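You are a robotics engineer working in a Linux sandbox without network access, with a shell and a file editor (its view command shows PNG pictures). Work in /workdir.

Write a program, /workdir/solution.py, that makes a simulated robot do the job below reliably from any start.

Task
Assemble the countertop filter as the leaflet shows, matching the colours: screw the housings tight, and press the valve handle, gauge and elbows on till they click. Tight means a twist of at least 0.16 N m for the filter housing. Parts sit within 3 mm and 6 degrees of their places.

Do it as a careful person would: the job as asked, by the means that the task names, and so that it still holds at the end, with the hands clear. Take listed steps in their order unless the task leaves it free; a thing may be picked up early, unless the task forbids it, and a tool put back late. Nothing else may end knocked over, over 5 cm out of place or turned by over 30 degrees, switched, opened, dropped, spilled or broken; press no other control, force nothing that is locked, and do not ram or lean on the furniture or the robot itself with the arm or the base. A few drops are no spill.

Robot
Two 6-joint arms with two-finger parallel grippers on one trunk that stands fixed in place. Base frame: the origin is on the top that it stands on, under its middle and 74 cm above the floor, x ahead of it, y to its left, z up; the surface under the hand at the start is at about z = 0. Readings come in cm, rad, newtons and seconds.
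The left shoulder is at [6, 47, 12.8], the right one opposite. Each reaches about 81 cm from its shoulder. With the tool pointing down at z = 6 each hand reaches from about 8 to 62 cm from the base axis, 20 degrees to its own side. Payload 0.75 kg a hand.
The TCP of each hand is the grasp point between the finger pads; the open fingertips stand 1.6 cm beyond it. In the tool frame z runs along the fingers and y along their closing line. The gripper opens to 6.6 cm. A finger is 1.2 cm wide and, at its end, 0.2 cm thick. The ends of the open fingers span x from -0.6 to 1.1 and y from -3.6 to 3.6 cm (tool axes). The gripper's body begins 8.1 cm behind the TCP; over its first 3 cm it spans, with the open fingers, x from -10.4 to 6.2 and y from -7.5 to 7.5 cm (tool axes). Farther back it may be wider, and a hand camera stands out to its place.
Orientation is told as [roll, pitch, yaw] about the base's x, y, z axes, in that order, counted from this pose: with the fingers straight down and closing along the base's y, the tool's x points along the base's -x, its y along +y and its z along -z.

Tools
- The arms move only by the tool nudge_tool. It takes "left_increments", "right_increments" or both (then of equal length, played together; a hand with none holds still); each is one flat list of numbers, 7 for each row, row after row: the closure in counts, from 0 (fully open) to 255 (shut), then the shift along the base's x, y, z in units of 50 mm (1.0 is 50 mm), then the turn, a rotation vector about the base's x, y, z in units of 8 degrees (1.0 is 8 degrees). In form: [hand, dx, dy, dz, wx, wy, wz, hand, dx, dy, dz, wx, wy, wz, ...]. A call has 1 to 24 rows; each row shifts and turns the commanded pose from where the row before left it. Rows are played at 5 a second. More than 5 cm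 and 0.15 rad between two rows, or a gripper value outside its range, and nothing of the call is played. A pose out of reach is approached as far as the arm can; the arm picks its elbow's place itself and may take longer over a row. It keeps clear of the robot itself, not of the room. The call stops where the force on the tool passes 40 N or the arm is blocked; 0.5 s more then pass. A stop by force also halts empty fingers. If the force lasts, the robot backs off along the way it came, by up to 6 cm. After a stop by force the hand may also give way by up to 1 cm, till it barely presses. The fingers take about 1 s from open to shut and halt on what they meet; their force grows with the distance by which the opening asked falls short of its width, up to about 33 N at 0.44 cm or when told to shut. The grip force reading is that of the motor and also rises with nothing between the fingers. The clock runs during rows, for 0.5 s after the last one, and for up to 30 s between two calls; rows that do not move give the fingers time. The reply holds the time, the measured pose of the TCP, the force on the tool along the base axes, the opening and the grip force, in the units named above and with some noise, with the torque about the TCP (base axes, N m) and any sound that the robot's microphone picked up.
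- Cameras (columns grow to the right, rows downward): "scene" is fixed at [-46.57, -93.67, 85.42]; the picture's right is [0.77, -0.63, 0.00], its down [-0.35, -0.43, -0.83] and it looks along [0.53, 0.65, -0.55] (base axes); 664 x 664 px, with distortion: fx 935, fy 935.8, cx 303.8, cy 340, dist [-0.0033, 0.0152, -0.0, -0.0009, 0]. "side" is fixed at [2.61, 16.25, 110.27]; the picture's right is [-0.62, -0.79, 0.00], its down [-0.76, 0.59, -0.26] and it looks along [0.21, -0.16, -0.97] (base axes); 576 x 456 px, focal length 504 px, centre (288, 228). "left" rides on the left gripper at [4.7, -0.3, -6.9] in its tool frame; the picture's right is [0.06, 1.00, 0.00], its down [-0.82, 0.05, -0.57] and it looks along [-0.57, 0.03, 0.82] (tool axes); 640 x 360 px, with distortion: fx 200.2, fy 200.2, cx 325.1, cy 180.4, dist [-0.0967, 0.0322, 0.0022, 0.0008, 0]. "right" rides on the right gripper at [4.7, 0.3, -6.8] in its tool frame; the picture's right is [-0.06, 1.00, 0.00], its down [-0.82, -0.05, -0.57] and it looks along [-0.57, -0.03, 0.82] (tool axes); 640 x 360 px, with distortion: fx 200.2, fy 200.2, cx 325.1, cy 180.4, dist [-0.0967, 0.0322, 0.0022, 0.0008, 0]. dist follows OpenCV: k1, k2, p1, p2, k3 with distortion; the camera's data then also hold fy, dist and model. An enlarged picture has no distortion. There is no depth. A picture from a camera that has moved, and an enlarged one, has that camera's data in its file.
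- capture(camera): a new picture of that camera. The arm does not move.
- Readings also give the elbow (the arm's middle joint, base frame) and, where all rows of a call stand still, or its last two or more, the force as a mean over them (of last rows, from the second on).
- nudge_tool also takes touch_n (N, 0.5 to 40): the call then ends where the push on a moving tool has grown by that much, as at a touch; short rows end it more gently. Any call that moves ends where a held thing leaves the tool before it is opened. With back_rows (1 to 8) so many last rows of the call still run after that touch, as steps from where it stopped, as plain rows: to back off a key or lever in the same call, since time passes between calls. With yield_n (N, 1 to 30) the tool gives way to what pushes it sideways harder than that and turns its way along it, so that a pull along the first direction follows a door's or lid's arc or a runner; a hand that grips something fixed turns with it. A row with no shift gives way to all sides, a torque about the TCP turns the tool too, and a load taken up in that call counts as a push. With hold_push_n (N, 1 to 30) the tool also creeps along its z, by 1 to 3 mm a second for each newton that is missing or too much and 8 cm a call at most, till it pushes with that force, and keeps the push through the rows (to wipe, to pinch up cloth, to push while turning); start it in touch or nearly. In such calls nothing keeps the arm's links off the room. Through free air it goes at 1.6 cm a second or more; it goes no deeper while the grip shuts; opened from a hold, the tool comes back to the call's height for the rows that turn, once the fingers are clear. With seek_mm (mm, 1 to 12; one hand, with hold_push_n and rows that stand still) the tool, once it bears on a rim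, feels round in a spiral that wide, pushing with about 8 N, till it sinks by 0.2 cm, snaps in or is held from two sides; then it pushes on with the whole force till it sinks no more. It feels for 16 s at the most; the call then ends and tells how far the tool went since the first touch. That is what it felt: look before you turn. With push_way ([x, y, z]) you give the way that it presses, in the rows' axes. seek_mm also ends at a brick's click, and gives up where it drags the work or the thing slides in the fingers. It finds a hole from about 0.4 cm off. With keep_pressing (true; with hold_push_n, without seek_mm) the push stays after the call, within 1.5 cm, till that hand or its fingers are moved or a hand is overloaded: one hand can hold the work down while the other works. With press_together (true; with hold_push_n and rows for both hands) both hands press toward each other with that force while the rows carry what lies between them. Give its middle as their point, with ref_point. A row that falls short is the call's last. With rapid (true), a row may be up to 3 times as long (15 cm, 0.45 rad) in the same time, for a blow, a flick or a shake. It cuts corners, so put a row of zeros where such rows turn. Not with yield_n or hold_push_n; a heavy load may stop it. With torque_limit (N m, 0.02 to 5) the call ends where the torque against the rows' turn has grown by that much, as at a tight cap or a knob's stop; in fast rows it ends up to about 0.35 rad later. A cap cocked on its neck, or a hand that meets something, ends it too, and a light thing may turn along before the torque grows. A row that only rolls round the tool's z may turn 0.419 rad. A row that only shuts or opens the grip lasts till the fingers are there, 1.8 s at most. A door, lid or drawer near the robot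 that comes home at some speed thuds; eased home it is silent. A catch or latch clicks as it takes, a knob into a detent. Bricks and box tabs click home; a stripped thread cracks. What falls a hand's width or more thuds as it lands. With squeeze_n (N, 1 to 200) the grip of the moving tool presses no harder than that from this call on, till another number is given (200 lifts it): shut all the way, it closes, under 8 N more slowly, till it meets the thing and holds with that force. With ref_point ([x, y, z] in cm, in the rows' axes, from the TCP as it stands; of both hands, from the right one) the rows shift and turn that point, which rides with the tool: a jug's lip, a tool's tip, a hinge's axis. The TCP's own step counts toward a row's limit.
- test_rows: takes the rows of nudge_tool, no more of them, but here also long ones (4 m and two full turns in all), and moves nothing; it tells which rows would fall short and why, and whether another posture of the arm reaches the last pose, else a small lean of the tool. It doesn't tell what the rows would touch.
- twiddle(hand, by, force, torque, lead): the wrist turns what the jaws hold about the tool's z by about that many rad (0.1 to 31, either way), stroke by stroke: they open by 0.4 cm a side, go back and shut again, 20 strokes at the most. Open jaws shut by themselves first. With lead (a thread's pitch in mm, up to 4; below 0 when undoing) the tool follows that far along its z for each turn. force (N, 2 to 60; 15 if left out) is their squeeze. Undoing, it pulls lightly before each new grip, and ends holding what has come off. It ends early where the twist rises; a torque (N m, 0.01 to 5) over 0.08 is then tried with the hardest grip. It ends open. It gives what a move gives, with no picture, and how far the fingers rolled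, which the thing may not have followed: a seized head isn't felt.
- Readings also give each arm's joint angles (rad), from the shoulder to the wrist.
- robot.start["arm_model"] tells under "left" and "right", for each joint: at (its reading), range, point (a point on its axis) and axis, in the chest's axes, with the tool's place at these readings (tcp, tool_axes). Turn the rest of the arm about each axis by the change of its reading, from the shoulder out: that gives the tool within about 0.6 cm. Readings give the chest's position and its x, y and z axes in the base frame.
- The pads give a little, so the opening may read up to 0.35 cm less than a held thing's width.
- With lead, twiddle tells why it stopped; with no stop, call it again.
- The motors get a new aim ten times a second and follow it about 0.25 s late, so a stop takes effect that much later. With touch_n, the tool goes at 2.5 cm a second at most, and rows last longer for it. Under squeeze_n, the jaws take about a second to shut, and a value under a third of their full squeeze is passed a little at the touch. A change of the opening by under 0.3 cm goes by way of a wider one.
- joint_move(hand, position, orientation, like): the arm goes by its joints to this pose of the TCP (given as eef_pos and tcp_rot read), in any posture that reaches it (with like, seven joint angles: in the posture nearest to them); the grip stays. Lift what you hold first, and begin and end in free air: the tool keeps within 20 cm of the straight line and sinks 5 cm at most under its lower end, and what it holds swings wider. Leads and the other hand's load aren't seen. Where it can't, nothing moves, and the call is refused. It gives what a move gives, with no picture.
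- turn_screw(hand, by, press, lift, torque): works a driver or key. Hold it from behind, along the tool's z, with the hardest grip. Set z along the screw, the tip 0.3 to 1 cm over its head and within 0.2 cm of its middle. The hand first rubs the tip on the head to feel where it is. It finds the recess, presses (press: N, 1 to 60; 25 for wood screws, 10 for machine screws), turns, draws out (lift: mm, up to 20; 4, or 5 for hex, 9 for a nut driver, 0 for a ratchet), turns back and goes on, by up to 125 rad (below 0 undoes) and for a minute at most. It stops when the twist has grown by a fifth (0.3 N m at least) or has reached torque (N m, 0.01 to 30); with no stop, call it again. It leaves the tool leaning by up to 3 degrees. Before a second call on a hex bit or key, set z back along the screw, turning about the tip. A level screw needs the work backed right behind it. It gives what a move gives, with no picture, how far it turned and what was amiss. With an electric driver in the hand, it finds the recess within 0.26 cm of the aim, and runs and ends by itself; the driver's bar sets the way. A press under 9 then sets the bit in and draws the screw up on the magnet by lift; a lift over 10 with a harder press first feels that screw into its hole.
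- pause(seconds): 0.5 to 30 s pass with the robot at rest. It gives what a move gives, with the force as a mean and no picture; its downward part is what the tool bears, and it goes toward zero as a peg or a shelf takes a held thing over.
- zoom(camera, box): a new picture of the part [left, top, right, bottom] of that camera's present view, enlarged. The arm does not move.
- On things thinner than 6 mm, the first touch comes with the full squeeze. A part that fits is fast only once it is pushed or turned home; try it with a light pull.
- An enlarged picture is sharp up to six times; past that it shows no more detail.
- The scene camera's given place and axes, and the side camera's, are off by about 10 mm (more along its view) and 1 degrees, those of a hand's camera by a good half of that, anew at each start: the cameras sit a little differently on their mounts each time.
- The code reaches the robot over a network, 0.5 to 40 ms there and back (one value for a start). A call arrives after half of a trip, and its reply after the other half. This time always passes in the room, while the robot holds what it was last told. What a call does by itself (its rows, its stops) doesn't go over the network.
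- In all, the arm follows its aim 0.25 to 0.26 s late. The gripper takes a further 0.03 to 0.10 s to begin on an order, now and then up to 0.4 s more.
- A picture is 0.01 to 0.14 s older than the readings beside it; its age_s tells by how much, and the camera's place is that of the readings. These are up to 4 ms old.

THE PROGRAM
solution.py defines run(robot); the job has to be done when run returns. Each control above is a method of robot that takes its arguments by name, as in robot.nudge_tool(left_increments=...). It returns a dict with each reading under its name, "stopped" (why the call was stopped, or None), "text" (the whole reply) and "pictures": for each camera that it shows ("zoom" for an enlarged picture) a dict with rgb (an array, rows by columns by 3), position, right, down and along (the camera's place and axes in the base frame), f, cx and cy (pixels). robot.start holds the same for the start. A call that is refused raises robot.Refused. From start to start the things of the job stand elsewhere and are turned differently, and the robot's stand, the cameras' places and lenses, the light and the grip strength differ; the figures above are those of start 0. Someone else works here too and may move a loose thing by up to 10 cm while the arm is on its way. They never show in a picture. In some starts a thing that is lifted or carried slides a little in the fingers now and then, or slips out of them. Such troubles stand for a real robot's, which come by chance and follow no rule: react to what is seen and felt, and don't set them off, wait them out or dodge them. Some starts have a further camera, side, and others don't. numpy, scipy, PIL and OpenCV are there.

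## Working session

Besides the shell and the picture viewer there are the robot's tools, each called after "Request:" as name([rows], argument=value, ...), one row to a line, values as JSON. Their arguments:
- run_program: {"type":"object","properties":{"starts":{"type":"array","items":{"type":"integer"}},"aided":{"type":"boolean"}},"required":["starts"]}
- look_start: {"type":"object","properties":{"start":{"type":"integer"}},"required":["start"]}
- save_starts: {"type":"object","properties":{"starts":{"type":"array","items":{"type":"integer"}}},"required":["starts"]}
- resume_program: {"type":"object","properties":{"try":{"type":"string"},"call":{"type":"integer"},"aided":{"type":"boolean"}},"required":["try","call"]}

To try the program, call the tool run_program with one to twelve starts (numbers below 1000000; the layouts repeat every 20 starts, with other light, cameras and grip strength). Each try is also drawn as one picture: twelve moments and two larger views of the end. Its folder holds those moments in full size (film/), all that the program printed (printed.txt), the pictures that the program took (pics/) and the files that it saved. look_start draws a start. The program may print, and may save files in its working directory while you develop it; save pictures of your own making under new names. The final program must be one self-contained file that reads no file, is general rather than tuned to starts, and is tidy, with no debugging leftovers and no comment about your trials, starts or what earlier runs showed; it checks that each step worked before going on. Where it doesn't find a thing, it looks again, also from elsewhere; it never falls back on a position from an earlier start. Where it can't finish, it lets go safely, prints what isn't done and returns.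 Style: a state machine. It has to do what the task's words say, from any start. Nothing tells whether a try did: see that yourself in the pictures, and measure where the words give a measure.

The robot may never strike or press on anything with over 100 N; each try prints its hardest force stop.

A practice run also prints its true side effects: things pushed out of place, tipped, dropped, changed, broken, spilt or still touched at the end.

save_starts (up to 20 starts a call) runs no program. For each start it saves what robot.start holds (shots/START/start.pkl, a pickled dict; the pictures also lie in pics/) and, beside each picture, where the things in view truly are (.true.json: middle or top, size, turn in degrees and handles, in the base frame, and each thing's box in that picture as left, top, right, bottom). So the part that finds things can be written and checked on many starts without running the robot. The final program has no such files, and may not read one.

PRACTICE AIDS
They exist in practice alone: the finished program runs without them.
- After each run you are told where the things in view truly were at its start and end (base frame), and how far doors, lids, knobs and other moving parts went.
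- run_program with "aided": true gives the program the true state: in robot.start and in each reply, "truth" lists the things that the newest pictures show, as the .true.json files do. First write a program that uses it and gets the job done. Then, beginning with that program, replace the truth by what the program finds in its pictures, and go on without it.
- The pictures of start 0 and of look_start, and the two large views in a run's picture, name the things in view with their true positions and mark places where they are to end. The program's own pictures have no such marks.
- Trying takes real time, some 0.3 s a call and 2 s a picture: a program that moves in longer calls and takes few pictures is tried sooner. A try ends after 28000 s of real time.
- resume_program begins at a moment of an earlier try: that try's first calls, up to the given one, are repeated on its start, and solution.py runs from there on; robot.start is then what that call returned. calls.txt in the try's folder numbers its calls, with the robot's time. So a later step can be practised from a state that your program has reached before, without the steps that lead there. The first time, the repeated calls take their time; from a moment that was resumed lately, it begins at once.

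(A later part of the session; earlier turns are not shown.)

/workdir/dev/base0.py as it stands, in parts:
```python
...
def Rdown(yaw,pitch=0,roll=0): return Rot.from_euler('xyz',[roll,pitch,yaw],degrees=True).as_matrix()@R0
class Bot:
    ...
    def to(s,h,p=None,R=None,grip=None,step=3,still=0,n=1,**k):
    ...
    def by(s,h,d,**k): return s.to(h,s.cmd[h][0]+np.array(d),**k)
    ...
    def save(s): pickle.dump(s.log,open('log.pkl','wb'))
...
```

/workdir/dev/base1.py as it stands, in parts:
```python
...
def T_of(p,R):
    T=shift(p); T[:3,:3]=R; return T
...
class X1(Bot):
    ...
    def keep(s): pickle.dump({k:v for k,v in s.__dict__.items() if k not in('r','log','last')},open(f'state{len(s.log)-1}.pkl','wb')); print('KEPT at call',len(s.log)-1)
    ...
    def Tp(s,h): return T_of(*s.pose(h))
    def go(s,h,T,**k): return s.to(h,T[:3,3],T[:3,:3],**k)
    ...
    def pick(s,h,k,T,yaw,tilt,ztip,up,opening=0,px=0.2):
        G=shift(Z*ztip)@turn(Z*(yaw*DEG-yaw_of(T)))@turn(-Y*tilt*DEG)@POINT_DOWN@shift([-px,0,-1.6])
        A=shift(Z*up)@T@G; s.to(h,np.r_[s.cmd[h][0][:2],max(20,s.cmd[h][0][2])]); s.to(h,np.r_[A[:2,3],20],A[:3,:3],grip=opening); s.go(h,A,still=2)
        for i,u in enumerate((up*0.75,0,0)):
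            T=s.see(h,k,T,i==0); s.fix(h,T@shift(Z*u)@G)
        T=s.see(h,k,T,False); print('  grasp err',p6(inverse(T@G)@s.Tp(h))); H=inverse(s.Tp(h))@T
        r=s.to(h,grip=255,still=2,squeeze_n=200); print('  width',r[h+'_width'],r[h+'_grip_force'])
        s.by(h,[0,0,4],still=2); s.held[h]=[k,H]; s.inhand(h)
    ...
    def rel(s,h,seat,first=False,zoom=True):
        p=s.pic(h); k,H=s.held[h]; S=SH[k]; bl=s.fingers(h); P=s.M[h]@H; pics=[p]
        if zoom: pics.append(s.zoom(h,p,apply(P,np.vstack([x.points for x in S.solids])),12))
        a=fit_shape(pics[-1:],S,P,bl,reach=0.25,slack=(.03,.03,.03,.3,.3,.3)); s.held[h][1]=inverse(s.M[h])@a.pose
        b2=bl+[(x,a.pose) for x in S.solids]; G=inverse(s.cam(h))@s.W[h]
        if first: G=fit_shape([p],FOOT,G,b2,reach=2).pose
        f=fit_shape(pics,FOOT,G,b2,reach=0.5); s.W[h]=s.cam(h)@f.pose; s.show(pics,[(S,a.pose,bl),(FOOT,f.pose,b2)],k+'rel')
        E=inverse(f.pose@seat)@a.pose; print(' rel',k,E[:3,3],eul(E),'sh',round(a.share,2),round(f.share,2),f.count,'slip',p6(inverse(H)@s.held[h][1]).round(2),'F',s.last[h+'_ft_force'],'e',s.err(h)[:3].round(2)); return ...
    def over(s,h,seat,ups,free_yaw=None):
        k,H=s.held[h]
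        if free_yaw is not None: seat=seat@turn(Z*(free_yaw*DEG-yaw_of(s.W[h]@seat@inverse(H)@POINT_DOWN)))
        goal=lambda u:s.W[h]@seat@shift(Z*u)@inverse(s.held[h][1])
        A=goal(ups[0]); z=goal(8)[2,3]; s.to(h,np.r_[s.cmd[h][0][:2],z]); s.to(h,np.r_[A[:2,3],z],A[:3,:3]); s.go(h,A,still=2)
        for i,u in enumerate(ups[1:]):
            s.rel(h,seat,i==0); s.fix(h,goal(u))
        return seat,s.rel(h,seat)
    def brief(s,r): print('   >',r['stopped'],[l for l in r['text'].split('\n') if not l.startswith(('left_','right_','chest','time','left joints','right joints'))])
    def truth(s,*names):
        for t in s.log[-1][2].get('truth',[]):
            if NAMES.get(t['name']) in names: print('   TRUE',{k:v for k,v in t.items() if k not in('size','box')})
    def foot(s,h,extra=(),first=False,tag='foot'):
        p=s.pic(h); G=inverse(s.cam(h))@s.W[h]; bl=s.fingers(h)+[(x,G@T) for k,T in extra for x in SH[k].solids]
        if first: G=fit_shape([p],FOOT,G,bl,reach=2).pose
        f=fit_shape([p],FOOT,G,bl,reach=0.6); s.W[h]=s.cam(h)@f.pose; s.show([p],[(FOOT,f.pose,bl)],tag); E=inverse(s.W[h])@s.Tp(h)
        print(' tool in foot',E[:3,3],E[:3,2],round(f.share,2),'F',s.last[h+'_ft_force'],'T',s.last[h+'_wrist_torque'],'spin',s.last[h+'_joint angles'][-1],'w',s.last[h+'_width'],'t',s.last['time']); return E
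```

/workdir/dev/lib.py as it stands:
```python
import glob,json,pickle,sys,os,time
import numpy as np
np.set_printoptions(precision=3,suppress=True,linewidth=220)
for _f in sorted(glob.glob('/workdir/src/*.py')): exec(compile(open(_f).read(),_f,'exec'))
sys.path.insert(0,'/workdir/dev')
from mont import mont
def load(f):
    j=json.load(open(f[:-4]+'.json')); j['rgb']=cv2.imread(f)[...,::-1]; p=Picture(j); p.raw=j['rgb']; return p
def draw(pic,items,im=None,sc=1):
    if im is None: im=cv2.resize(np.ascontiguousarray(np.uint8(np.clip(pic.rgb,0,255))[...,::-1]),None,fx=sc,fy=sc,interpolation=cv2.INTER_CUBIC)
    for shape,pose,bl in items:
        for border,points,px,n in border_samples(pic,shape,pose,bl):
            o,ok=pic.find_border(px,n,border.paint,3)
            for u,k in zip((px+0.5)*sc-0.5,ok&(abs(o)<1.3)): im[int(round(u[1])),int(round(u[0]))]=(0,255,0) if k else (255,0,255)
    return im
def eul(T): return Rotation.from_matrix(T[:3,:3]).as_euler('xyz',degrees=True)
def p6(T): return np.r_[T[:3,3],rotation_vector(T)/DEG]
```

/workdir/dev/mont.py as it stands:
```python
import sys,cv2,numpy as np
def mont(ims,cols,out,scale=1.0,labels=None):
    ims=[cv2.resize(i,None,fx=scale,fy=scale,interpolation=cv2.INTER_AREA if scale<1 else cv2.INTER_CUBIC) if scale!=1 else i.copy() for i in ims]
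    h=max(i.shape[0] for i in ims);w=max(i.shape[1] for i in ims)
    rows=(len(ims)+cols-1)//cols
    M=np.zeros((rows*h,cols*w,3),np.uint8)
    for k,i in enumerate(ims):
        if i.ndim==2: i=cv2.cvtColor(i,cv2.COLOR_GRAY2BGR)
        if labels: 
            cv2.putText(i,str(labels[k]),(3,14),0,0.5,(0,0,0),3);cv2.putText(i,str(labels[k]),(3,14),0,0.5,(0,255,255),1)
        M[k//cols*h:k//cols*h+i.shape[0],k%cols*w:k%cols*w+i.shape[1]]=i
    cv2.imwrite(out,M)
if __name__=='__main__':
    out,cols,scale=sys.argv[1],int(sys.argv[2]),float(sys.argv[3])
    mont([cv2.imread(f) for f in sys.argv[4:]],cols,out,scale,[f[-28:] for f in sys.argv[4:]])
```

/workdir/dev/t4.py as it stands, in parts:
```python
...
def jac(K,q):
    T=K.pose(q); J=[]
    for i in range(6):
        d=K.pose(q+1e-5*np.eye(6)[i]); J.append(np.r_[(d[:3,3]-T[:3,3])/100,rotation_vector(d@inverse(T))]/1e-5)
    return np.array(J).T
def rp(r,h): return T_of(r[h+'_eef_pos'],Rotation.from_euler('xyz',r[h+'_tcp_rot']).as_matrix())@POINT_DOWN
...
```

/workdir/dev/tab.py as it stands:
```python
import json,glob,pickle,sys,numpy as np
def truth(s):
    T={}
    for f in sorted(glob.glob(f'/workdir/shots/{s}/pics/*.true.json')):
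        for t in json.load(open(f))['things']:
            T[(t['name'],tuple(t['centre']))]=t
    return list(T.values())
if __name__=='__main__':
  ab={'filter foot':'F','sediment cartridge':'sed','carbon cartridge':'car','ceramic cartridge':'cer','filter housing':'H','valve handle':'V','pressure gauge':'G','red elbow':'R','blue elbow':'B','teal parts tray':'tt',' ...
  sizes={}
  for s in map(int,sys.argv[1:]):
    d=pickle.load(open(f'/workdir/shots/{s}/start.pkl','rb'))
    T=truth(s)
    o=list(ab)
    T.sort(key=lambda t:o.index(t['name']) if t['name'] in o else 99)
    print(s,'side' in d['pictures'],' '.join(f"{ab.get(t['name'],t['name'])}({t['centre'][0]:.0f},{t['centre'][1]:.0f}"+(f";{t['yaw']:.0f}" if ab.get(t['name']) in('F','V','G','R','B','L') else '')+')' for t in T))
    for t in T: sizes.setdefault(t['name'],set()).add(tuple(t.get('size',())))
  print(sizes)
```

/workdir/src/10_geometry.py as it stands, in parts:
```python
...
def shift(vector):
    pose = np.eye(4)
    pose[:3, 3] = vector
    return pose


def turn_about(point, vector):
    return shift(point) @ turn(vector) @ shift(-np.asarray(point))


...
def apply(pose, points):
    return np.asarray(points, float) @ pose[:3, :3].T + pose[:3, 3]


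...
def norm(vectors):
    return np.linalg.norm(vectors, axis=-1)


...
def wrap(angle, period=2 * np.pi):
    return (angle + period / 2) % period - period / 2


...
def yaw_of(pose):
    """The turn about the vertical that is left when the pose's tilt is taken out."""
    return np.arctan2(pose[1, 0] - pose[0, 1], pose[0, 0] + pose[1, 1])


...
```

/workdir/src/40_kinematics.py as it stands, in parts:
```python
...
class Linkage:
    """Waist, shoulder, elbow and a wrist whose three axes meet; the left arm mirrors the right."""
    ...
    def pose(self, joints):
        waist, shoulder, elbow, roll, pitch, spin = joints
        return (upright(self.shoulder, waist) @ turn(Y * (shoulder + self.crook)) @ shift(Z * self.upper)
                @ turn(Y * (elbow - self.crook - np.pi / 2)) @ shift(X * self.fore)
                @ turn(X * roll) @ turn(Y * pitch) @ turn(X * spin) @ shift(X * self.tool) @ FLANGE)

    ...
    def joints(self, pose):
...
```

Request:
resume_program(try="012_start4", call=49, aided=true)

```text
start 4: the program ran to its end; ended at 245 s after 34 calls; force stops 0; side effects: none; picture: runs/013_start4/film.png
truly, at the start (base frame, cm): filter foot middle [34.8, -12.0, 2.7], turned -86.0 degrees; sediment cartridge middle [14.3, 16.5, 4.1], turned -90.0 degrees; carbon cartridge middle [34.6, 17.0, 4.5], turned -135.0 degrees; ceramic cartridge middle [32.6, 28.1, 4.5], turned -164.0 degrees; filter housing middle [9.4, -29.5, 4.7], turned -19.0 degrees; filter housing middle [37.0, -47.3, 5.1], turned 161.0 degrees; filter housing middle [29.6, -33.7, 5.1], turned 119.0 degrees; valve handle middle [29.6, -42.6, 1.2], turned -140.0 degrees; pressure gauge middle [48.0, 36.3, 1.4], turned -132.0 degrees; red elbow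 middle [23.3, 12.6, 2.0], turned 23.0 degrees; blue elbow middle [16.1, 29.9, 1.6], turned 75.0 degrees; teal parts tray middle [30.5, 19.0, 0.7], turned -90.0 degrees; filter leaflet middle [57.6, -14.2, 13.3], turned -89.0 degrees; beige parts tray middle [30.5, -42.0, 0.6], turned -90.0 degrees
truly, at the end (base frame, cm): filter foot middle [34.8, -12.1, 2.7], turned -86.0 degrees; sediment cartridge middle [14.3, 16.5, 4.1], turned -90.0 degrees; carbon cartridge middle [34.6, 17.0, 4.5], turned -135.0 degrees; ceramic cartridge middle [32.6, 28.1, 4.5], turned -164.0 degrees; filter housing middle [9.4, -29.5, 4.7], turned -19.0 degrees; filter housing middle [37.0, -47.3, 5.1], turned 161.0 degrees; filter housing middle [37.6, -11.9, 7.7], turned 148.0 degrees; valve handle middle [29.6, -42.6, 1.2], turned -140.0 degrees; pressure gauge middle [48.0, 36.3, 1.4], turned -132.0 degrees; red elbow middle [23.3, 12.6, 2.0], turned 23.0 degrees; blue elbow middle [16.1, 29.9, 1.6], turned 75.0 degrees; filter leaflet middle [57.6, -14.2, 13.3], turned -89.0 degrees; teal parts tray middle [30.5, 19.0, 0.7], turned -90.0 degrees; beige parts tray middle [30.5, -42.0, 0.6], turned -90.0 degrees
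2.836  8.834] [-0.012  0.014 -1.   ] 0.96 F [0.2, 1.0, -7.5] T [0.18, -0.38, 0.01] spin -0.368 w 5.25 t 224.5
-2 [ 0.09 -0.2  -0.89 -0.38  0.22  1.03] [0.7, -0.68, -6.17] [0.35, -0.09, 0.41] 5.25 None
-2 [ 0.09 -0.2  -0.89 -0.37  0.23  1.08] [1.91, 0.41, -4.56] [0.37, 0.07, 0.37] 5.25 None
-2 [ 0.1  -0.2  -0.89 -0.32  0.34  1.14] [0.47, -1.25, -5.51] [0.37, -0.02, 0.38] 5.25 None
-2 [ 0.09 -0.23 -0.88 -0.49  0.13  1.7 ] [0.7, -1.73, -4.94] [0.19, -0.04, 0.77] 5.25 None
8 [ 0.08 -0.22 -0.87 -0.71  0.15 -0.68] [-0.33, -0.51, -3.35] [0.04, -0.29, -0.32] 5.25 None
 tool in foot [-0.17   2.848  8.84 ] [-0.005  0.014 -1.   ] 0.96 F [-0.2, 0.8, -4.1] T [0.04, -0.29, -0.32] spin -0.347 w 5.25 t 230.3
   TRUE {'name': 'filter foot', 'centre': [34.8, -12.0, 2.7], 'yaw': -86.0, 'tilt': 0, 'foot_top_z': [0.0, 5.4]}
   TRUE {'name': 'filter housing', 'centre': [9.4, -29.5, 4.7], 'yaw': -19.0, 'tilt': 0, 'foot_top_z': [0.0, 9.3]}
   TRUE {'name': 'filter housing', 'centre': [37.0, -47.3, 5.1], 'yaw': 161.0, 'tilt': 0, 'foot_top_z': [0.4, 9.7]}
   TRUE {'name': 'filter housing', 'centre': [37.6, -11.8, 7.7], 'yaw': 148.0, 'tilt': 0, 'foot_top_z': [3.0, 12.3]}
[1, 0, 0] [-0.9  -0.21 -0.89 -1.58  0.95  0.12] [-9.91, -8.24, -1.35] [-0.21, -0.48, -0.33] 5.25 None
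[-1, 0, 0] [ 0.08 -0.21 -0.88 -1.06  0.69  0.24] [2.9, 2.46, 0.69] [-0.08, 0.45, 0.08] 5.25 None
[-1, 0, 0] [ 1.05 -0.22 -0.85 -0.11 -0.2   0.23] [11.05, 7.88, 0.3] [0.24, 0.57, 0.39] 5.25 None
[1, 0, 0] [ 0.07 -0.23 -0.86 -0.45  0.04  0.17] [-0.02, -1.03, -5.27] [0.24, -0.27, -0.01] 5.25 None
[0, 1, 0] [ 0.1  -1.19 -0.87 -1.8   0.84  0.12] [-7.07, -11.05, -1.0] [0.08, -0.2, 0.16] 5.25 None
[0, -1, 0] [ 0.08 -0.2  -0.87 -1.41  0.58  0.12] [2.29, 1.19, 0.95] [-0.17, 0.27, 0.07] 5.25 None
[0, -1, 0] [ 0.06  0.77 -0.86 -0.2  -0.11  0.4 ] [7.43, 10.17, 0.11] [-0.12, 0.1, -0.04] 5.25 None
[0, 1, 0] [ 0.07 -0.22 -0.85 -0.55  0.26  0.41] [-1.24, -1.6, -6.01] [0.18, -0.29, 0.03] 5.25 None
[0, 0, 1] [-0.07 -0.24 -1.68 -1.35  0.74  0.47] [-1.81, -2.0, -12.7] [0.17, -0.42, 0.16] 5.25 None
[0, 0, 1] [-0.22 -0.4  -2.14 -2.26  1.43  0.52] [-4.2, -4.75, -22.03] [0.12, -0.49, 0.04] 5.25 None
[0, 0, -2] [ 0.04 -0.37 -0.3  -1.39  0.63  0.35] [-0.44, -2.66, 4.12] [-0.17, 0.47, 0.09] 5.25 None
 tool in foot [-0.141  2.838  9.447] [ 0.005  0.003 -1.   ] 0.95 F [0.9, -2.8, 5.3] T [-0.17, 0.47, 0.09] spin -0.367 w 5.25 t 242.9
   TRUE {'name': 'filter foot', 'centre': [34.8, -12.1, 2.7], 'yaw': -86.0, 'tilt': 0, 'foot_top_z': [0.0, 5.4]}
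```

```bash
cd /workdir && head -12 runs/013_start4/printed.txt | cut -c1-160; cd dev; cat > t5.py <<'E'
from t4 import *
st=pickle.load(open('../runs/011_start4/log.pkl','rb'))[0][2]; h='right'; K=Linkage(st['arm_model'][h],np.array(st['chest position']))
L=pickle.load(open('../runs/013_start4/log.pkl','rb')); aim=rp(L[0][2],h); D=[];Tq=[]
for n,k,r in L[1:]:
    if n=='nudge_tool':
        for row in np.reshape(k[h+'_increments'],(-1,7)): aim=shift(row[1:4]*5)@turn_about(aim[:3,3],row[4:]*8*DEG)@aim
        q=K.joints(rp(r,h)); D.append(K.joints(aim)-q); Tq.append(jac(K,q).T@np.r_[r[h+'_ft_force'],r[h+'_wrist_torque']]); print((1000*D[-1]).round(),Tq[-1].round(2),(1000*(q-np.array(r[h+'_joint angles'])[MOVING_JOINTS]*K.signs)).round())
D=np.array(D);Tq=np.array(Tq); print(' '.join('%6.1f %5.1f (%.2f)'%(-np.polyfit(D[:,i],Tq[:,i],1)[0],1000*np.polyfit(Tq[:,i],D[:,i],1)[1],np.corrcoef(D[:,i],Tq[:,i])[0,1]) for i in range(6)))
E
python3 t5.py
```

```text
 tool in foot [-0.14   2.885  7.871] [-0.017 -0.018 -1.   ] 0.95 F [0.1, 0.2, -0.9] T [-0.02, -0.03, -0.05] spin -0.382 w 6.61 t 212.6
 tool in foot [0.213 2.92  7.882] [ 0.009 -0.009 -1.   ] 0.96 F [1.8, 2.4, -1.4] T [0.07, 0.03, 0.06] spin -0.374 w 6.61 t 213.7
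 tool in foot [0.116 2.655 8.189] [ 0.01  -0.009 -1.   ] 0.94 F [0.4, -0.4, -2.9] T [0.01, 0.03, 0.07] spin -0.368 w 6.61 t 214.8
 tool in foot [-0.044  2.799  8.69 ] [ 0.002 -0.001 -1.   ] 0.95 F [0.5, 0.2, -3.2] T [0.01, -0.07, 0.03] spin -0.368 w 6.61 t 215.9
shut [ 0.1  -0.18 -0.88 -0.81  0.72  0.3 ] [1.29, 0.9, -0.58] [0.11, 0.06, 0.04] 5.25 None
[0, 0, -1] [ 0.09 -0.18  0.11 -0.42  0.46  0.3 ] [1.88, -0.26, 6.68] [-0.1, 0.49, 0.08] 5.25 None
[0, 0, -1] [ 0.07 -0.18  1.1   0.52 -0.31  0.4 ] [-1.02, -2.37, 13.44] [-0.18, 0.49, 0.11] 5.25 None
[0, 0, -1] [ 0.06 -0.18  2.09  1.05 -0.87  0.39] [-4.75, -5.91, 20.81] [-0.27, 0.46, 0.04] 5.25 None
[0, 0, 1] [ 0.06 -0.19  1.1   0.95 -0.83  0.39] [-3.98, -4.9, 8.94] [0.07, -0.08, -0.01] 5.25 None
[0, 0, 1] [ 0.08 -0.19  0.1   0.18 -0.25  0.29] [-2.8, -2.3, -0.16] [0.03, -0.41, -0.1] 5.25 None
[0, 0, 1] [ 0.08 -0.2  -0.89 -0.39  0.2   0.29] [0.09, -0.25, -7.32] [0.18, -0.38, 0.01] 5.25 None
 tool in foot [-0.195  2.836  8.834] [-0.012  0.014 -1.   ] 0.96 F [0.2, 1.0, -7.5] T [0.18, -0.38, 0.01] spin -0.368 w 5.25 t 224.5
[  6. -12.  -6.   0.   4.   6.] [ 0.19  0.57 -0.42  0.1  -0.63 -0.06] [ 1. -0.  1. -0. -1.  2.]
[  5. -18. -10.   1.   0.   9.] [-0.2   1.39  0.87 -0.09  0.02 -0.07] [ 1.  1.  0. -1. -2. -0.]
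[  5. -17.  -4.   1.  -4.  10.] [-0.08  1.47  0.77 -0.09 -0.14 -0.03] [ 0. -1.  1. -0. -3. -1.]
[  4. -17.  -3.  -1.   1.  10.] [-0.04  0.08 -0.34  0.07 -0.34 -0.04] [ 0.  1.  3. -1. -4. -0.]
[  5.  -4.  10.  -2. -17.  10.] [-0.66 -2.77 -1.86 -0.04  0.14 -0.08] [-0. -0.  1.  0. -2. -0.]
[  5.  19.   7.  -3. -15.  13.] [-0.26 -6.15 -2.8   0.04  1.05 -0.11] [-0.  1.  1.  1. -2. -2.]
[  4.  37.  11.  -1. -25.  12.] [-0.21 -9.44 -3.9   0.    1.76 -0.04] [ 1. -1.  3. -0. -5. -0.]
[ 4. 27. -7. -0.  2. 11.] [ 0.16 -4.24 -1.22  0.04  0.98  0.01] [ 1.  0.  1. -1. -2.  0.]
[ 4.  8. -9.  1.  7.  8.] [ 0.3  -0.2   0.63 -0.09  0.39  0.09] [ 1.  0.  0. -0. -1.  2.]
[  3.  -8. -18.   2.  18.   8.] [ 0.26  3.19  1.63 -0.04 -0.52 -0.01] [ 1. -0.  2. -1. -2.  2.]
[  4.  -8. -18.   1.  18.  21.] [-0.2   2.7   1.83 -0.15 -0.09 -0.4 ] [-1. -1.  1. -1. -3. -0.]
[  4.  -8. -18.   1.  18.  22.] [-0.31  1.95  0.86 -0.04 -0.44 -0.36] [-0. -0.  3. -0. -2.  1.]
[  5.  -8. -16.  -2.  17.  25.] [-0.36  2.63  1.6  -0.13 -0.22 -0.37] [-1.  1.  1.  1. -0. -0.]
[  3.  -7. -19.   3.  18.  32.] [-0.2   2.66  1.72 -0.43 -0.06 -0.76] [-1. -0.  2.  2. -3.  0.]
[  2. -10. -14.   7.  12. -12.] [ 0.01  1.73  0.88  0.03 -0.29  0.32] [-1.  1.  2.  1. -1.  0.]
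[-14.  -1. -28.   6.  -3. -12.] [ 0.56  0.48  3.55 -0.02  2.5   0.33] [ 0. -0.  2. -1. -4.  1.]
[  3. -17.  -1.   3.  -3.   7.] [-0.23  0.01 -1.04  0.13 -0.59 -0.08] [-0. -1.  2.  2. -2. -2.]
[ 19. -23.   8.   3.  16.  22.] [-1.1   0.37 -3.24 -0.14 -2.59 -0.37] [ 0. -1.  1.  1.  0. -0.]
[  3.  -6. -20.   5.  19.   4.] [-0.75  2.2   1.88 -0.31  0.18  0.02] [ 0. -0.  1.  0. -1.  0.]
[ 14.   1. -30.   9.  -4.  15.] [-0.86 -0.16  3.56 -0.5   2.79 -0.15] [ 0. -0.  3.  0. -4.  0.]
[  1. -20.   3.   9.  -8.   1.] [-0.59 -0.02 -0.63 -0.21 -0.29 -0.08] [ 0. -2.  3. -1. -4.  0.]
[-11. -28.  16.   4.  11.  -5.] [ 0.48  0.24 -3.24  0.18 -2.56  0.04] [-0. -0.  1. -1. -2. -0.]
[  3.  -9. -15.   3.  13.  10.] [-0.08  2.42  1.92 -0.12  0.12 -0.03] [-1. -0.  1.  2. -2. -1.]
[ -0. -21. -23.   6.  18.   7.] [ 0.12  5.26  4.17 -0.19  0.45 -0.15] [-1. -0.  1.  0. -4.  1.]
[ -1. -28. -26.   7.   9.   7.] [-0.21  9.91  7.25 -0.28  0.57 -0.03] [-1. -0.  1.  1. -2.  0.]
[  3. -11.   8.   7. -22.   8.] [-1.12 -2.08 -0.75 -0.3   0.73 -0.1 ] [-0. -0.  2. -2. -2.  1.]
[  3. -10.   7.   0.  -1.   8.] [-0.36 -0.28 -0.94 -0.18 -0.59 -0.  ] [ 0. -1.  2. -1. -3.  1.]
  46.5   1.3 (-0.64)  173.0  -5.7 (-0.75)  170.8  -5.6 (-0.91)   24.7   1.5 (-0.50)   39.2   4.1 (-0.44)   20.2   5.6 (-0.92)
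```

```bash
cd /workdir && python3 dev/tab.py 13 7 | head -2; cat >> dev/base1.py <<'E'
    def wristfix(s,h,seat,u):
        P=s.Tp(h)@s.held[h][1]; goal=apply(s.W[h]@seat,Z*u); d=goal-P[:3,3]; w=apply(s.Tp(h),-Z*20); arm=P[:3,3]-w
        rot=np.cross(-Z,d)/-arm[2]; dz=d[2]-np.cross(rot,arm)[2]
        A=T_of(*s.cmd[h]); return s.go(h,shift(Z*dz)@turn_about(apply(A,-Z*20),rot)@A,still=1,n=2)
    def press(s,h,F,**k):
        K=s.K[h]; A=T_of(*s.cmd[h]); q=K.joints(A); tip=lambda q:apply(K.pose(q),Z*1.5)[2]
        dq=-F*np.array([(tip(q+1e-4*e)-tip(q))/1e-2 for e in np.eye(6)])/[43,200,190,50,37,15]
        return s.go(h,K.pose(q+dq),still=2,step=0.5,**k)
    def insert(s,h,seat,top,rest,free_yaw=None,forces=(8,8,8)):
        k=s.held[h][0]; seat,E=s.over(h,seat,[top+3,top+1.8],free_yaw)
        for u in(1.0,0.45): s.wristfix(h,seat,top+u); E=s.rel(h,seat)
        for i in range(4):
            if norm(E[:2,3])<0.06: break
            s.wristfix(h,seat,E[2,3]); E=s.rel(h,seat)
        s.keep(); s.brief(s.wristfix(h,seat,top-0.5)); E=s.rel(h,seat); s.truth(k)
        s.brief(s.by(h,[0,0,rest-E[2,3]],still=2,step=0.4)); E=s.rel(h,seat); s.truth(k); A=T_of(*s.cmd[h])
        for F in forces: s.brief(s.press(h,F)); s.rel(h,seat); s.truth(k)
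        s.go(h,A,still=1); s.rel(h,seat); s.brief(s.to(h,grip=max(0,255*(1-(s.last[h+'_width']+1.5)/6.6)),still=3)); s.by(h,[0,0,6]); s.foot(h); s.truth(k)
E
cat dev/base1.py - > solution.py <<'E'
def run(robot):
    b=X1(robot); st=robot.start; b.K={h:Linkage(st['arm_model'][h],np.array(st['chest position'])) for h in('left','right')}
    b.to('right',[30,-42,28],Rdown(0)); h='left'
    T=b.T['blue'][0]; print(yaw_of(T)/DEG,yaw_of(b.W[h])/DEG)
    dy=wrap(yaw_of(T)-yaw_of(b.W[h]))/DEG
    b.pick(h,'blue',T,wrap(-98+dy+60,360)-60,0,1.3,4,opening=100)
    b.insert(h,shift([*STUBS['blue'],0]),1.8,0.5)
    T=b.T['gauge'][0]; dy=wrap(yaw_of(T)-yaw_of(b.W[h]))/DEG
    b.pick(h,'gauge',T,wrap(-90+dy+30,360)-30,0,1.5,4,opening=0)
    b.insert(h,shift([*STUBS['gauge'],0]),1.7,0.5)
    T=b.T['ceramic'][0]
    b.pick(h,'ceramic',T,-70,25,5.8,5,opening=0)
    b.insert(h,shift([*SOCKETS['ceramic'],0]),2.4,0.3,free_yaw=-75,forces=(6,6))
    b.save()
E
```

```text
13 True F(34,-6;-90) sed(30,28) car(19,25) cer(52,20) H(20,-15) H(36,-48) H(36,-35) V(47,-11;98) G(17,0;152) R(24,9;123) B(46,34;-137) tt(36,24) bt(35,-40) L(62,-8;-91)
7 True F(29,1;172) sed(47,27) car(41,16) cer(17,14) H(32,-17) H(40,-18) H(31,-48) V(22,-22;165) G(20,39;95) R(27,19;73) B(32,13;-28) tt(36,24) bt(34,-40) L(62,-9;-88)
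```

Request:
run_program(starts=[7], aided=true)

```text
start 7: the program ran to its end; ended at 116 s after 172 calls; force stops 1, the hardest at 40 N; side effects: none; picture: runs/014_start7/film.png
truly, at the start (base frame, cm): filter foot middle [29.3, 0.7, 2.7], turned 172.0 degrees; sediment cartridge middle [46.8, 27.1, 4.5], turned -49.0 degrees; carbon cartridge middle [41.1, 16.0, 4.5], turned -4.0 degrees; ceramic cartridge middle [17.1, 14.0, 4.1], turned -164.0 degrees; filter housing middle [32.2, -17.2, 4.7], turned 177.0 degrees; filter housing middle [40.1, -18.3, 4.7], turned 0.0 degrees; filter housing middle [31.2, -48.2, 5.1], turned 118.0 degrees; valve handle middle [21.8, -22.2, 0.8], turned 165.0 degrees; pressure gauge middle [20.5, 38.7, 1.4], turned 95.0 degrees; red elbow middle [26.9, 18.8, 2.0], turned 73.0 degrees; blue elbow middle [31.6, 13.4, 2.0], turned -28.0 degrees; teal parts tray middle [35.5, 24.0, 0.7], turned -90.0 degrees; filter leaflet middle [62.0, -9.2, 13.3], turned -88.0 degrees; beige parts tray middle [34.0, -40.5, 0.6], turned -87.0 degrees
truly, at the end (base frame, cm): filter foot middle [29.3, 0.7, 2.7], turned 172.0 degrees; sediment cartridge middle [46.8, 27.1, 4.5], turned -49.0 degrees; carbon cartridge middle [41.1, 16.0, 4.5], turned -4.0 degrees; ceramic cartridge middle [20.2, -0.9, 7.1], turned -180.0 degrees; filter housing middle [32.2, -17.2, 4.7], turned 177.0 degrees; filter housing middle [40.1, -18.3, 4.7], turned 0.0 degrees; filter housing middle [31.2, -48.2, 5.1], turned 118.0 degrees; valve handle middle [21.8, -22.2, 0.8], turned 165.0 degrees; pressure gauge middle [25.5, 5.4, 4.9], turned 177.0 degrees; red elbow middle [26.9, 18.8, 2.0], turned 73.0 degrees; blue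 elbow middle [36.4, 22.3, 1.2], turned 46.0 degrees; beige parts tray middle [34.0, -40.5, 0.6], turned -87.0 degrees; teal parts tray middle [35.5, 24.0, 0.7], turned -90.0 degrees; blue checked towel middle [42.7, -69.3, 1.6], its own corners [[29.3, -68.2, 0.1], [33.7, -75.6, 0.5], [56.6, -68.1, 0.3], [46.5, -55.6, 0.1]], 30% lying open; green napkin middle [14.8, -68.6, 1.8], its own corners [[11.7, -67.0, 0.1], [10.7, -79.1, 1.0], [24.3, -68.1, 5.1], [21.8, -60.9, 0.1]], 30% lying open; filter leaflet middle [62.0, -9.2, 13.3], turned -88.0 degrees
.343] bottom at [ 2.578 -0.015  6.755] axis [-0.434  0.006 -0.901]
 rel ceramic [ 0.143  1.932 11.088] [3.852 0.984 0.651] sh 0.8 0.86 348 slip [ 0.   -0.   -0.01 -0.4   0.04  0.1 ] F [0.5, -0.1, 0.8] e [ 0.24 -1.45  5.57]
 rel ceramic [0.073 0.127 4.335] [ 0.36  -0.069 -0.165] sh 0.78 0.95 623 slip [ 0.   -0.   -0.   -0.14 -0.   -0.03] F [0.2, -0.6, 1.1] e [ 0.28 -1.48  5.73]
 rel ceramic [ 0.105 -0.073  3.461] [-0.082 -0.223 -0.09 ] sh 0.74 0.95 644 slip [ 0.   -0.    0.    0.02 -0.06  0.04] F [-0.2, 0.1, 1.0] e [ 0.19 -1.42  5.81]
 rel ceramic [0.013 0.018 2.784] [-0.041 -0.07  -0.106] sh 0.76 0.95 652 slip [ 0.01 -0.    0.   -0.01 -0.1   0.03] F [0.1, 0.4, 0.6] e [ 0.2  -1.47  5.74]
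KEPT at call 154
   > None ['stops so far: 1, the hardest at 40 N']
 rel ceramic [-0.008  0.015  1.936] [-0.037  0.015 -0.046] sh 0.78 0.94 670 slip [-0.01 -0.    0.    0.    0.07  0.02] F [0.7, -0.4, 1.3] e [ 0.21 -1.46  5.78]
   TRUE {'name': 'ceramic cartridge', 'centre': [20.2, -0.8, 9.1], 'yaw': -180.0, 'tilt': 3, 'foot_top_z': [4.9, 13.3]}
   > None ['stops so far: 1, the hardest at 40 N']
 rel ceramic [-0.015  0.141  0.278] [ 1.239 -0.177 -0.045] sh 0.64 0.93 626 slip [ 0.02  0.12 -0.01  1.23 -0.2  -0.03] F [0.0, -1.1, 1.3] e [ 0.23 -1.44  5.76]
   TRUE {'name': 'ceramic cartridge', 'centre': [20.2, -0.8, 7.4], 'yaw': -180.0, 'tilt': 3, 'foot_top_z': [3.2, 11.6]}
   > None ['stops so far: 1, the hardest at 40 N']
 rel ceramic [-0.004  0.149  0.034] [ 2.333 -0.007 -0.101] sh 0.62 0.94 603 slip [-0.01  0.07  0.01  1.09  0.12  0.01] F [1.3, -6.0, 6.8] e [ 0.44 -2.09  6.63]
   TRUE {'name': 'ceramic cartridge', 'centre': [20.2, -0.7, 7.2], 'yaw': -180.0, 'tilt': 3, 'foot_top_z': [3.0, 11.4]}
   > None ['stops so far: 1, the hardest at 40 N']
 rel ceramic [-0.001  0.152  0.034] [ 2.538  0.05  -0.115] sh 0.63 0.92 595 slip [ 0.01  0.01  0.    0.15 -0.04  0.  ] F [3.2, -12.3, 12.1] e [ 0.66 -2.78  7.69]
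   TRUE {'name': 'ceramic cartridge', 'centre': [20.2, -0.7, 7.2], 'yaw': -180.0, 'tilt': 3, 'foot_top_z': [3.0, 11.4]}
 rel ceramic [0.009 0.159 0.043] [ 2.526 -0.083 -0.041] sh 0.59 0.93 597 slip [-0.    0.   -0.   -0.02 -0.01 -0.  ] F [0.1, -1.2, -0.9] e [ 0.2  -1.39  5.52]
   > None ['stops so far: 1, the hardest at 40 N']
 tool in foot [ 9.081  1.884 11.959] [-0.171  0.387 -0.906] 0.83 F [0.1, 0.2, -2.2] T [0.0, 0.01, -0.07] spin -0.049 w 4.96 t 115.7
   TRUE {'name': 'ceramic cartridge', 'centre': [20.2, -0.9, 7.1], 'yaw': -180.0, 'tilt': 0, 'foot_top_z': [3.0, 11.2]}
```

```bash
cd /workdir && grep -v "^   > None \['stops so far: 1, the hardest at 40 N'\]$" runs/014_start7/printed.txt | head -62 | cut -c1-190; cd runs/014_start7; python3 ../../dev/mont.py ../../v/a.png 2 0.65 o001* o002* o004* o005* $(ls o*_gauge.png | sed -n '1p;4p') $(ls o*gaugerel* | sed -n '4p;8p')
```

```text
left 0.8195876288659794 [ 0.201 -0.7    0.26   0.193  0.24  -0.335]
right 0.8350515463917526 [ 0.314 -0.346  0.096 -0.19   0.134 -0.094]
-28.0 172.0
 see blue [32.954 10.56  -0.195] [ -0.  -0. -28.] 0.0 0
 see blue [32.954 10.56  -0.195] [ -0.  -0. -28.] 0.0 0
 see blue [32.954 10.56  -0.195] [ -0.  -0. -28.] 0.0 0
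 see blue [32.954 10.56  -0.195] [ -0.  -0. -28.] 0.0 0
  grasp err [ 0.086  0.042  0.065  0.115  0.229 -0.281]
  width 0.0 26.0
 see blue [32.63  11.05   2.514] [  0.909   1.723 -28.094] 0.0 0
  in hand change [-0.  0. -0. -0. -0.  0.] bottom at [ 0.103 -0.036  2.835] axis [ 0.004 -0.002 -1.   ]
 rel blue [-0.061 -0.593  5.556] [ 0.139 -0.904 -0.2  ] sh 0.19 0.86 266 slip [-0.07 -0.13 -0.03  0.16 -0.08 -0.06] F [0.8, 0.3, 1.5] e [0.07 0.38 0.48]
 rel blue [-0.01   0.021  3.631] [-0.141 -0.17  -0.492] sh 0.2 0.81 254 slip [-0.09 -0.02  0.01 -0.01 -0.1  -0.12] F [0.6, -0.1, 1.3] e [0.   0.37 0.5 ]
 rel blue [-0.068  0.252  2.408] [-0.112 -0.4   -0.515] sh 0.42 0.81 245 slip [-0.06  0.21 -0.25 -0.04 -0.18 -0.07] F [0.5, -0.6, 1.9] e [0.   0.37 0.37]
 rel blue [-0.018  0.143  2.233] [-1.201 -0.838 -0.613] sh 0.57 0.86 211 slip [-0.09  0.19  0.05 -0.33 -0.1  -0.09] F [-1.2, 1.4, 1.3] e [-0.05  0.42  0.28]
 rel blue [-0.043  0.161  2.212] [-1.714 -0.511 -0.634] sh 0.6 0.77 219 slip [ 0.05  0.11  0.04 -0.2   0.09  0.02] F [0.6, 0.0, 1.4] e [0.03 0.37 0.23]
 rel blue [-0.005  0.061  2.186] [-2.415 -0.827 -0.759] sh 0.64 0.82 198 slip [-0.07  0.12  0.05 -0.21 -0.08 -0.12] F [0.4, 0.0, 0.0] e [-0.03  0.42  0.15]
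 rel blue [-0.001  0.093  2.188] [-2.537 -0.904 -0.908] sh 0.73 0.74 208 slip [-0.    0.05  0.01 -0.12 -0.02 -0.11] F [-0.3, 0.3, 1.1] e [-0.04  0.38  0.13]
 rel blue [0.023 0.039 2.195] [-3.032 -1.161 -0.945] sh 0.66 0.8 216 slip [-0.04  0.08  0.03 -0.18 -0.09 -0.04] F [0.2, -0.3, 1.2] e [-0.07  0.43  0.1 ]
KEPT at call 45
   > None []
 rel blue [-0.022  0.091  1.659] [-3.288 -0.702 -1.014] sh 0.52 0.81 202 slip [ 0.09  0.01  0.09 -0.12  0.12 -0.06] F [0.8, 0.1, 1.4] e [0.01 0.36 0.41]
   TRUE {'name': 'blue elbow', 'centre': [36.4, 22.3, 1.2], 'yaw': 46.0, 'tilt': 93, 'foot_top_z': [0.2, 2.2]}
   > None []
 rel blue [0.005 0.208 0.951] [-3.603 -0.741 -0.949] sh 0.42 0.82 208 slip [-0.01  0.09  0.13 -0.25 -0.05  0.04] F [0.4, 1.4, 12.6] e [0.01 0.36 0.74]
   TRUE {'name': 'blue elbow', 'centre': [36.4, 22.3, 1.2], 'yaw': 46.0, 'tilt': 93, 'foot_top_z': [0.2, 2.2]}
   > None []
 rel blue [0.004 0.191 1.018] [-3.401 -0.552 -0.969] sh 0.4 0.86 211 slip [ 0.01 -0.03  0.07 -0.05 -0.01 -0.  ] F [-0.6, 1.5, 19.5] e [ 0.15 -0.08  1.73]
   TRUE {'name': 'blue elbow', 'centre': [36.4, 22.3, 1.2], 'yaw': 46.0, 'tilt': 93, 'foot_top_z': [0.2, 2.2]}
   > None []
 rel blue [0.004 0.172 1.074] [-3.503 -0.557 -1.007] sh 0.4 0.85 208 slip [ 0.   -0.02  0.06 -0.07 -0.01 -0.02] F [-0.9, 4.5, 29.3] e [ 0.28 -0.52  2.68]
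   TRUE {'name': 'blue elbow', 'centre': [36.4, 22.3, 1.2], 'yaw': 46.0, 'tilt': 93, 'foot_top_z': [0.2, 2.2]}
STOP stopped in row 5 (left hand): the force on the tool passed its limit at 40 N (the readings are from after the stop); the commanded pose is now the measured one
   > stopped in row 5 (left hand): the force on the tool passed its limit at 40 N (the readings are from after the stop); the commanded pose is now the measured one ['stops so far: 1, the ha
 rel blue [0.018 0.197 1.091] [-3.107 -0.669 -0.908] sh 0.36 0.82 200 slip [-0.03 -0.08  0.01  0.06 -0.08  0.04] F [0.5, -1.4, 0.9] e [ 0.33 -1.    3.61]
   TRUE {'name': 'blue elbow', 'centre': [36.4, 22.3, 1.2], 'yaw': 46.0, 'tilt': 93, 'foot_top_z': [0.2, 2.2]}
 rel blue [-0.53   1.195  3.111] [-1.002  0.818 -1.036] sh 0.0 0.86 385 slip [ 0.  0.  0.  0.  0. -0.] F [0.3, -0.7, -2.5] e [ 0.29 -0.71  2.76]
 tool in foot [11.853 -3.342 11.54 ] [-0.026  0.005 -1.   ] 0.89 F [0.8, -0.5, -2.6] T [0.0, 0.02, -0.03] spin -0.407 w 1.5 t 44.6
   TRUE {'name': 'blue elbow', 'centre': [36.4, 22.3, 1.2], 'yaw': 46.0, 'tilt': 93, 'foot_top_z': [0.2, 2.2]}
 see gauge [20.196 38.418 -0.544] [-0.101  0.428 89.798] 0.95 184
 see gauge [20.259 38.575 -0.428] [ 0.052  0.478 89.531] 0.95 193
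 see gauge [20.242 38.602 -0.375] [ 0.056  0.488 89.942] 0.95 198
 see gauge [20.256 38.592 -0.39 ] [ 0.024  0.579 90.233] 0.94 195
  grasp err [-0.039  0.283 -0.937  0.17  -0.017  0.446]
  width 3.79 33.4
 see gauge [19.731 38.66   3.165] [ 1.14   0.059 89.739] 0.95 200
  in hand change [-0.299 -0.025  0.045  0.084 -0.129  0.023] bottom at [0.225 0.026 3.991] axis [ 0.001 -0.001 -1.   ]
 rel gauge [-0.627  1.556 10.467] [3.934 1.524 0.436] sh 0.95 0.82 533 slip [ 0.   -0.02  0.   -0.06 -0.02  0.01] F [0.1, -0.4, 0.7] e [ 0.46 -1.36  5.92]
 rel gauge [0.117 0.121 3.545] [ 0.313  0.076 -0.032] sh 0.95 0.86 357 slip [-0.   -0.   -0.   -0.05  0.04  0.05] F [0.1, -0.5, 1.6] e [ 0.37 -1.32  5.93]
 rel gauge [-0.003  0.122  2.658] [ 0.065  0.086 -0.263] sh 0.95 0.89 344 slip [-0.   -0.    0.   -0.01  0.02 -0.03] F [-0.6, -1.1, 0.9] e [ 0.34 -1.43  5.9 ]
 rel gauge [-0.072  0.035  2.154] [-0.053  0.218 -0.418] sh 0.95 0.89 343 slip [ 0.    0.   -0.    0.05 -0.06 -0.04] F [0.3, 0.2, 0.5] e [ 0.45 -1.44  5.9 ]
 rel gauge [-0.056  0.02   2.121] [-0.06   0.19  -0.404] sh 0.95 0.88 348 slip [ 0.    0.   -0.    0.03 -0.    0.01] F [0.5, -0.4, 0.9] e [ 0.48 -1.47  5.86]
KEPT at call 101
 rel gauge [-0.005  0.013  1.386] [-0.343  0.187 -0.329] sh 0.95 0.91 399 slip [-0.   -0.    0.   -0.06  0.04  0.04] F [0.3, -0.1, 2.3] e [ 0.5  -1.49  6.08]
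   TRUE {'name': 'pressure gauge', 'centre': [25.5, 5.5, 5.9], 'yaw': 177.0, 'tilt': 0, 'foot_top_z': [4.5, 7.3]}
 rel gauge [-0.038  0.062  0.49 ] [-0.286  0.118 -0.437] sh 0.95 0.88 364 slip [-0.   -0.    0.   -0.    0.03 -0.09] F [0.1, 0.4, 3.8] e [ 0.5  -1.51  6.05]
   TRUE {'name': 'pressure gauge', 'centre': [25.5, 5.4, 5.0], 'yaw': 177.0, 'tilt': 0, 'foot_top_z': [3.6, 6.4]}
   > None ['heard: snap', 'stops so far: 1, the hardest at 40 N']
 rel gauge [-0.016  0.077  0.394] [-0.149  0.08  -0.465] sh 0.95 0.89 368 slip [ 0.   -0.01  0.   -0.28 -0.15 -0.08] F [1.3, -2.9, 11.6] e [ 0.7  -1.95  7.  ]
   TRUE {'name': 'pressure gauge', 'centre': [25.5, 5.4, 4.9], 'yaw': 177.0, 'tilt': 0, 'foot_top_z': [3.5, 6.3]}
 rel gauge [-0.012  0.076  0.394] [-0.196  0.031 -0.399] sh 0.95 0.9 373 slip [ 0.01 -0.01  0.01 -0.2  -0.16  0.07] F [1.9, -3.4, 21.5] e [ 0.92 -2.38  8.01]
   TRUE {'name': 'pressure gauge', 'centre': [25.5, 5.4, 4.9], 'yaw': 177.0, 'tilt': 0, 'foot_top_z': [3.5, 6.3]}
```

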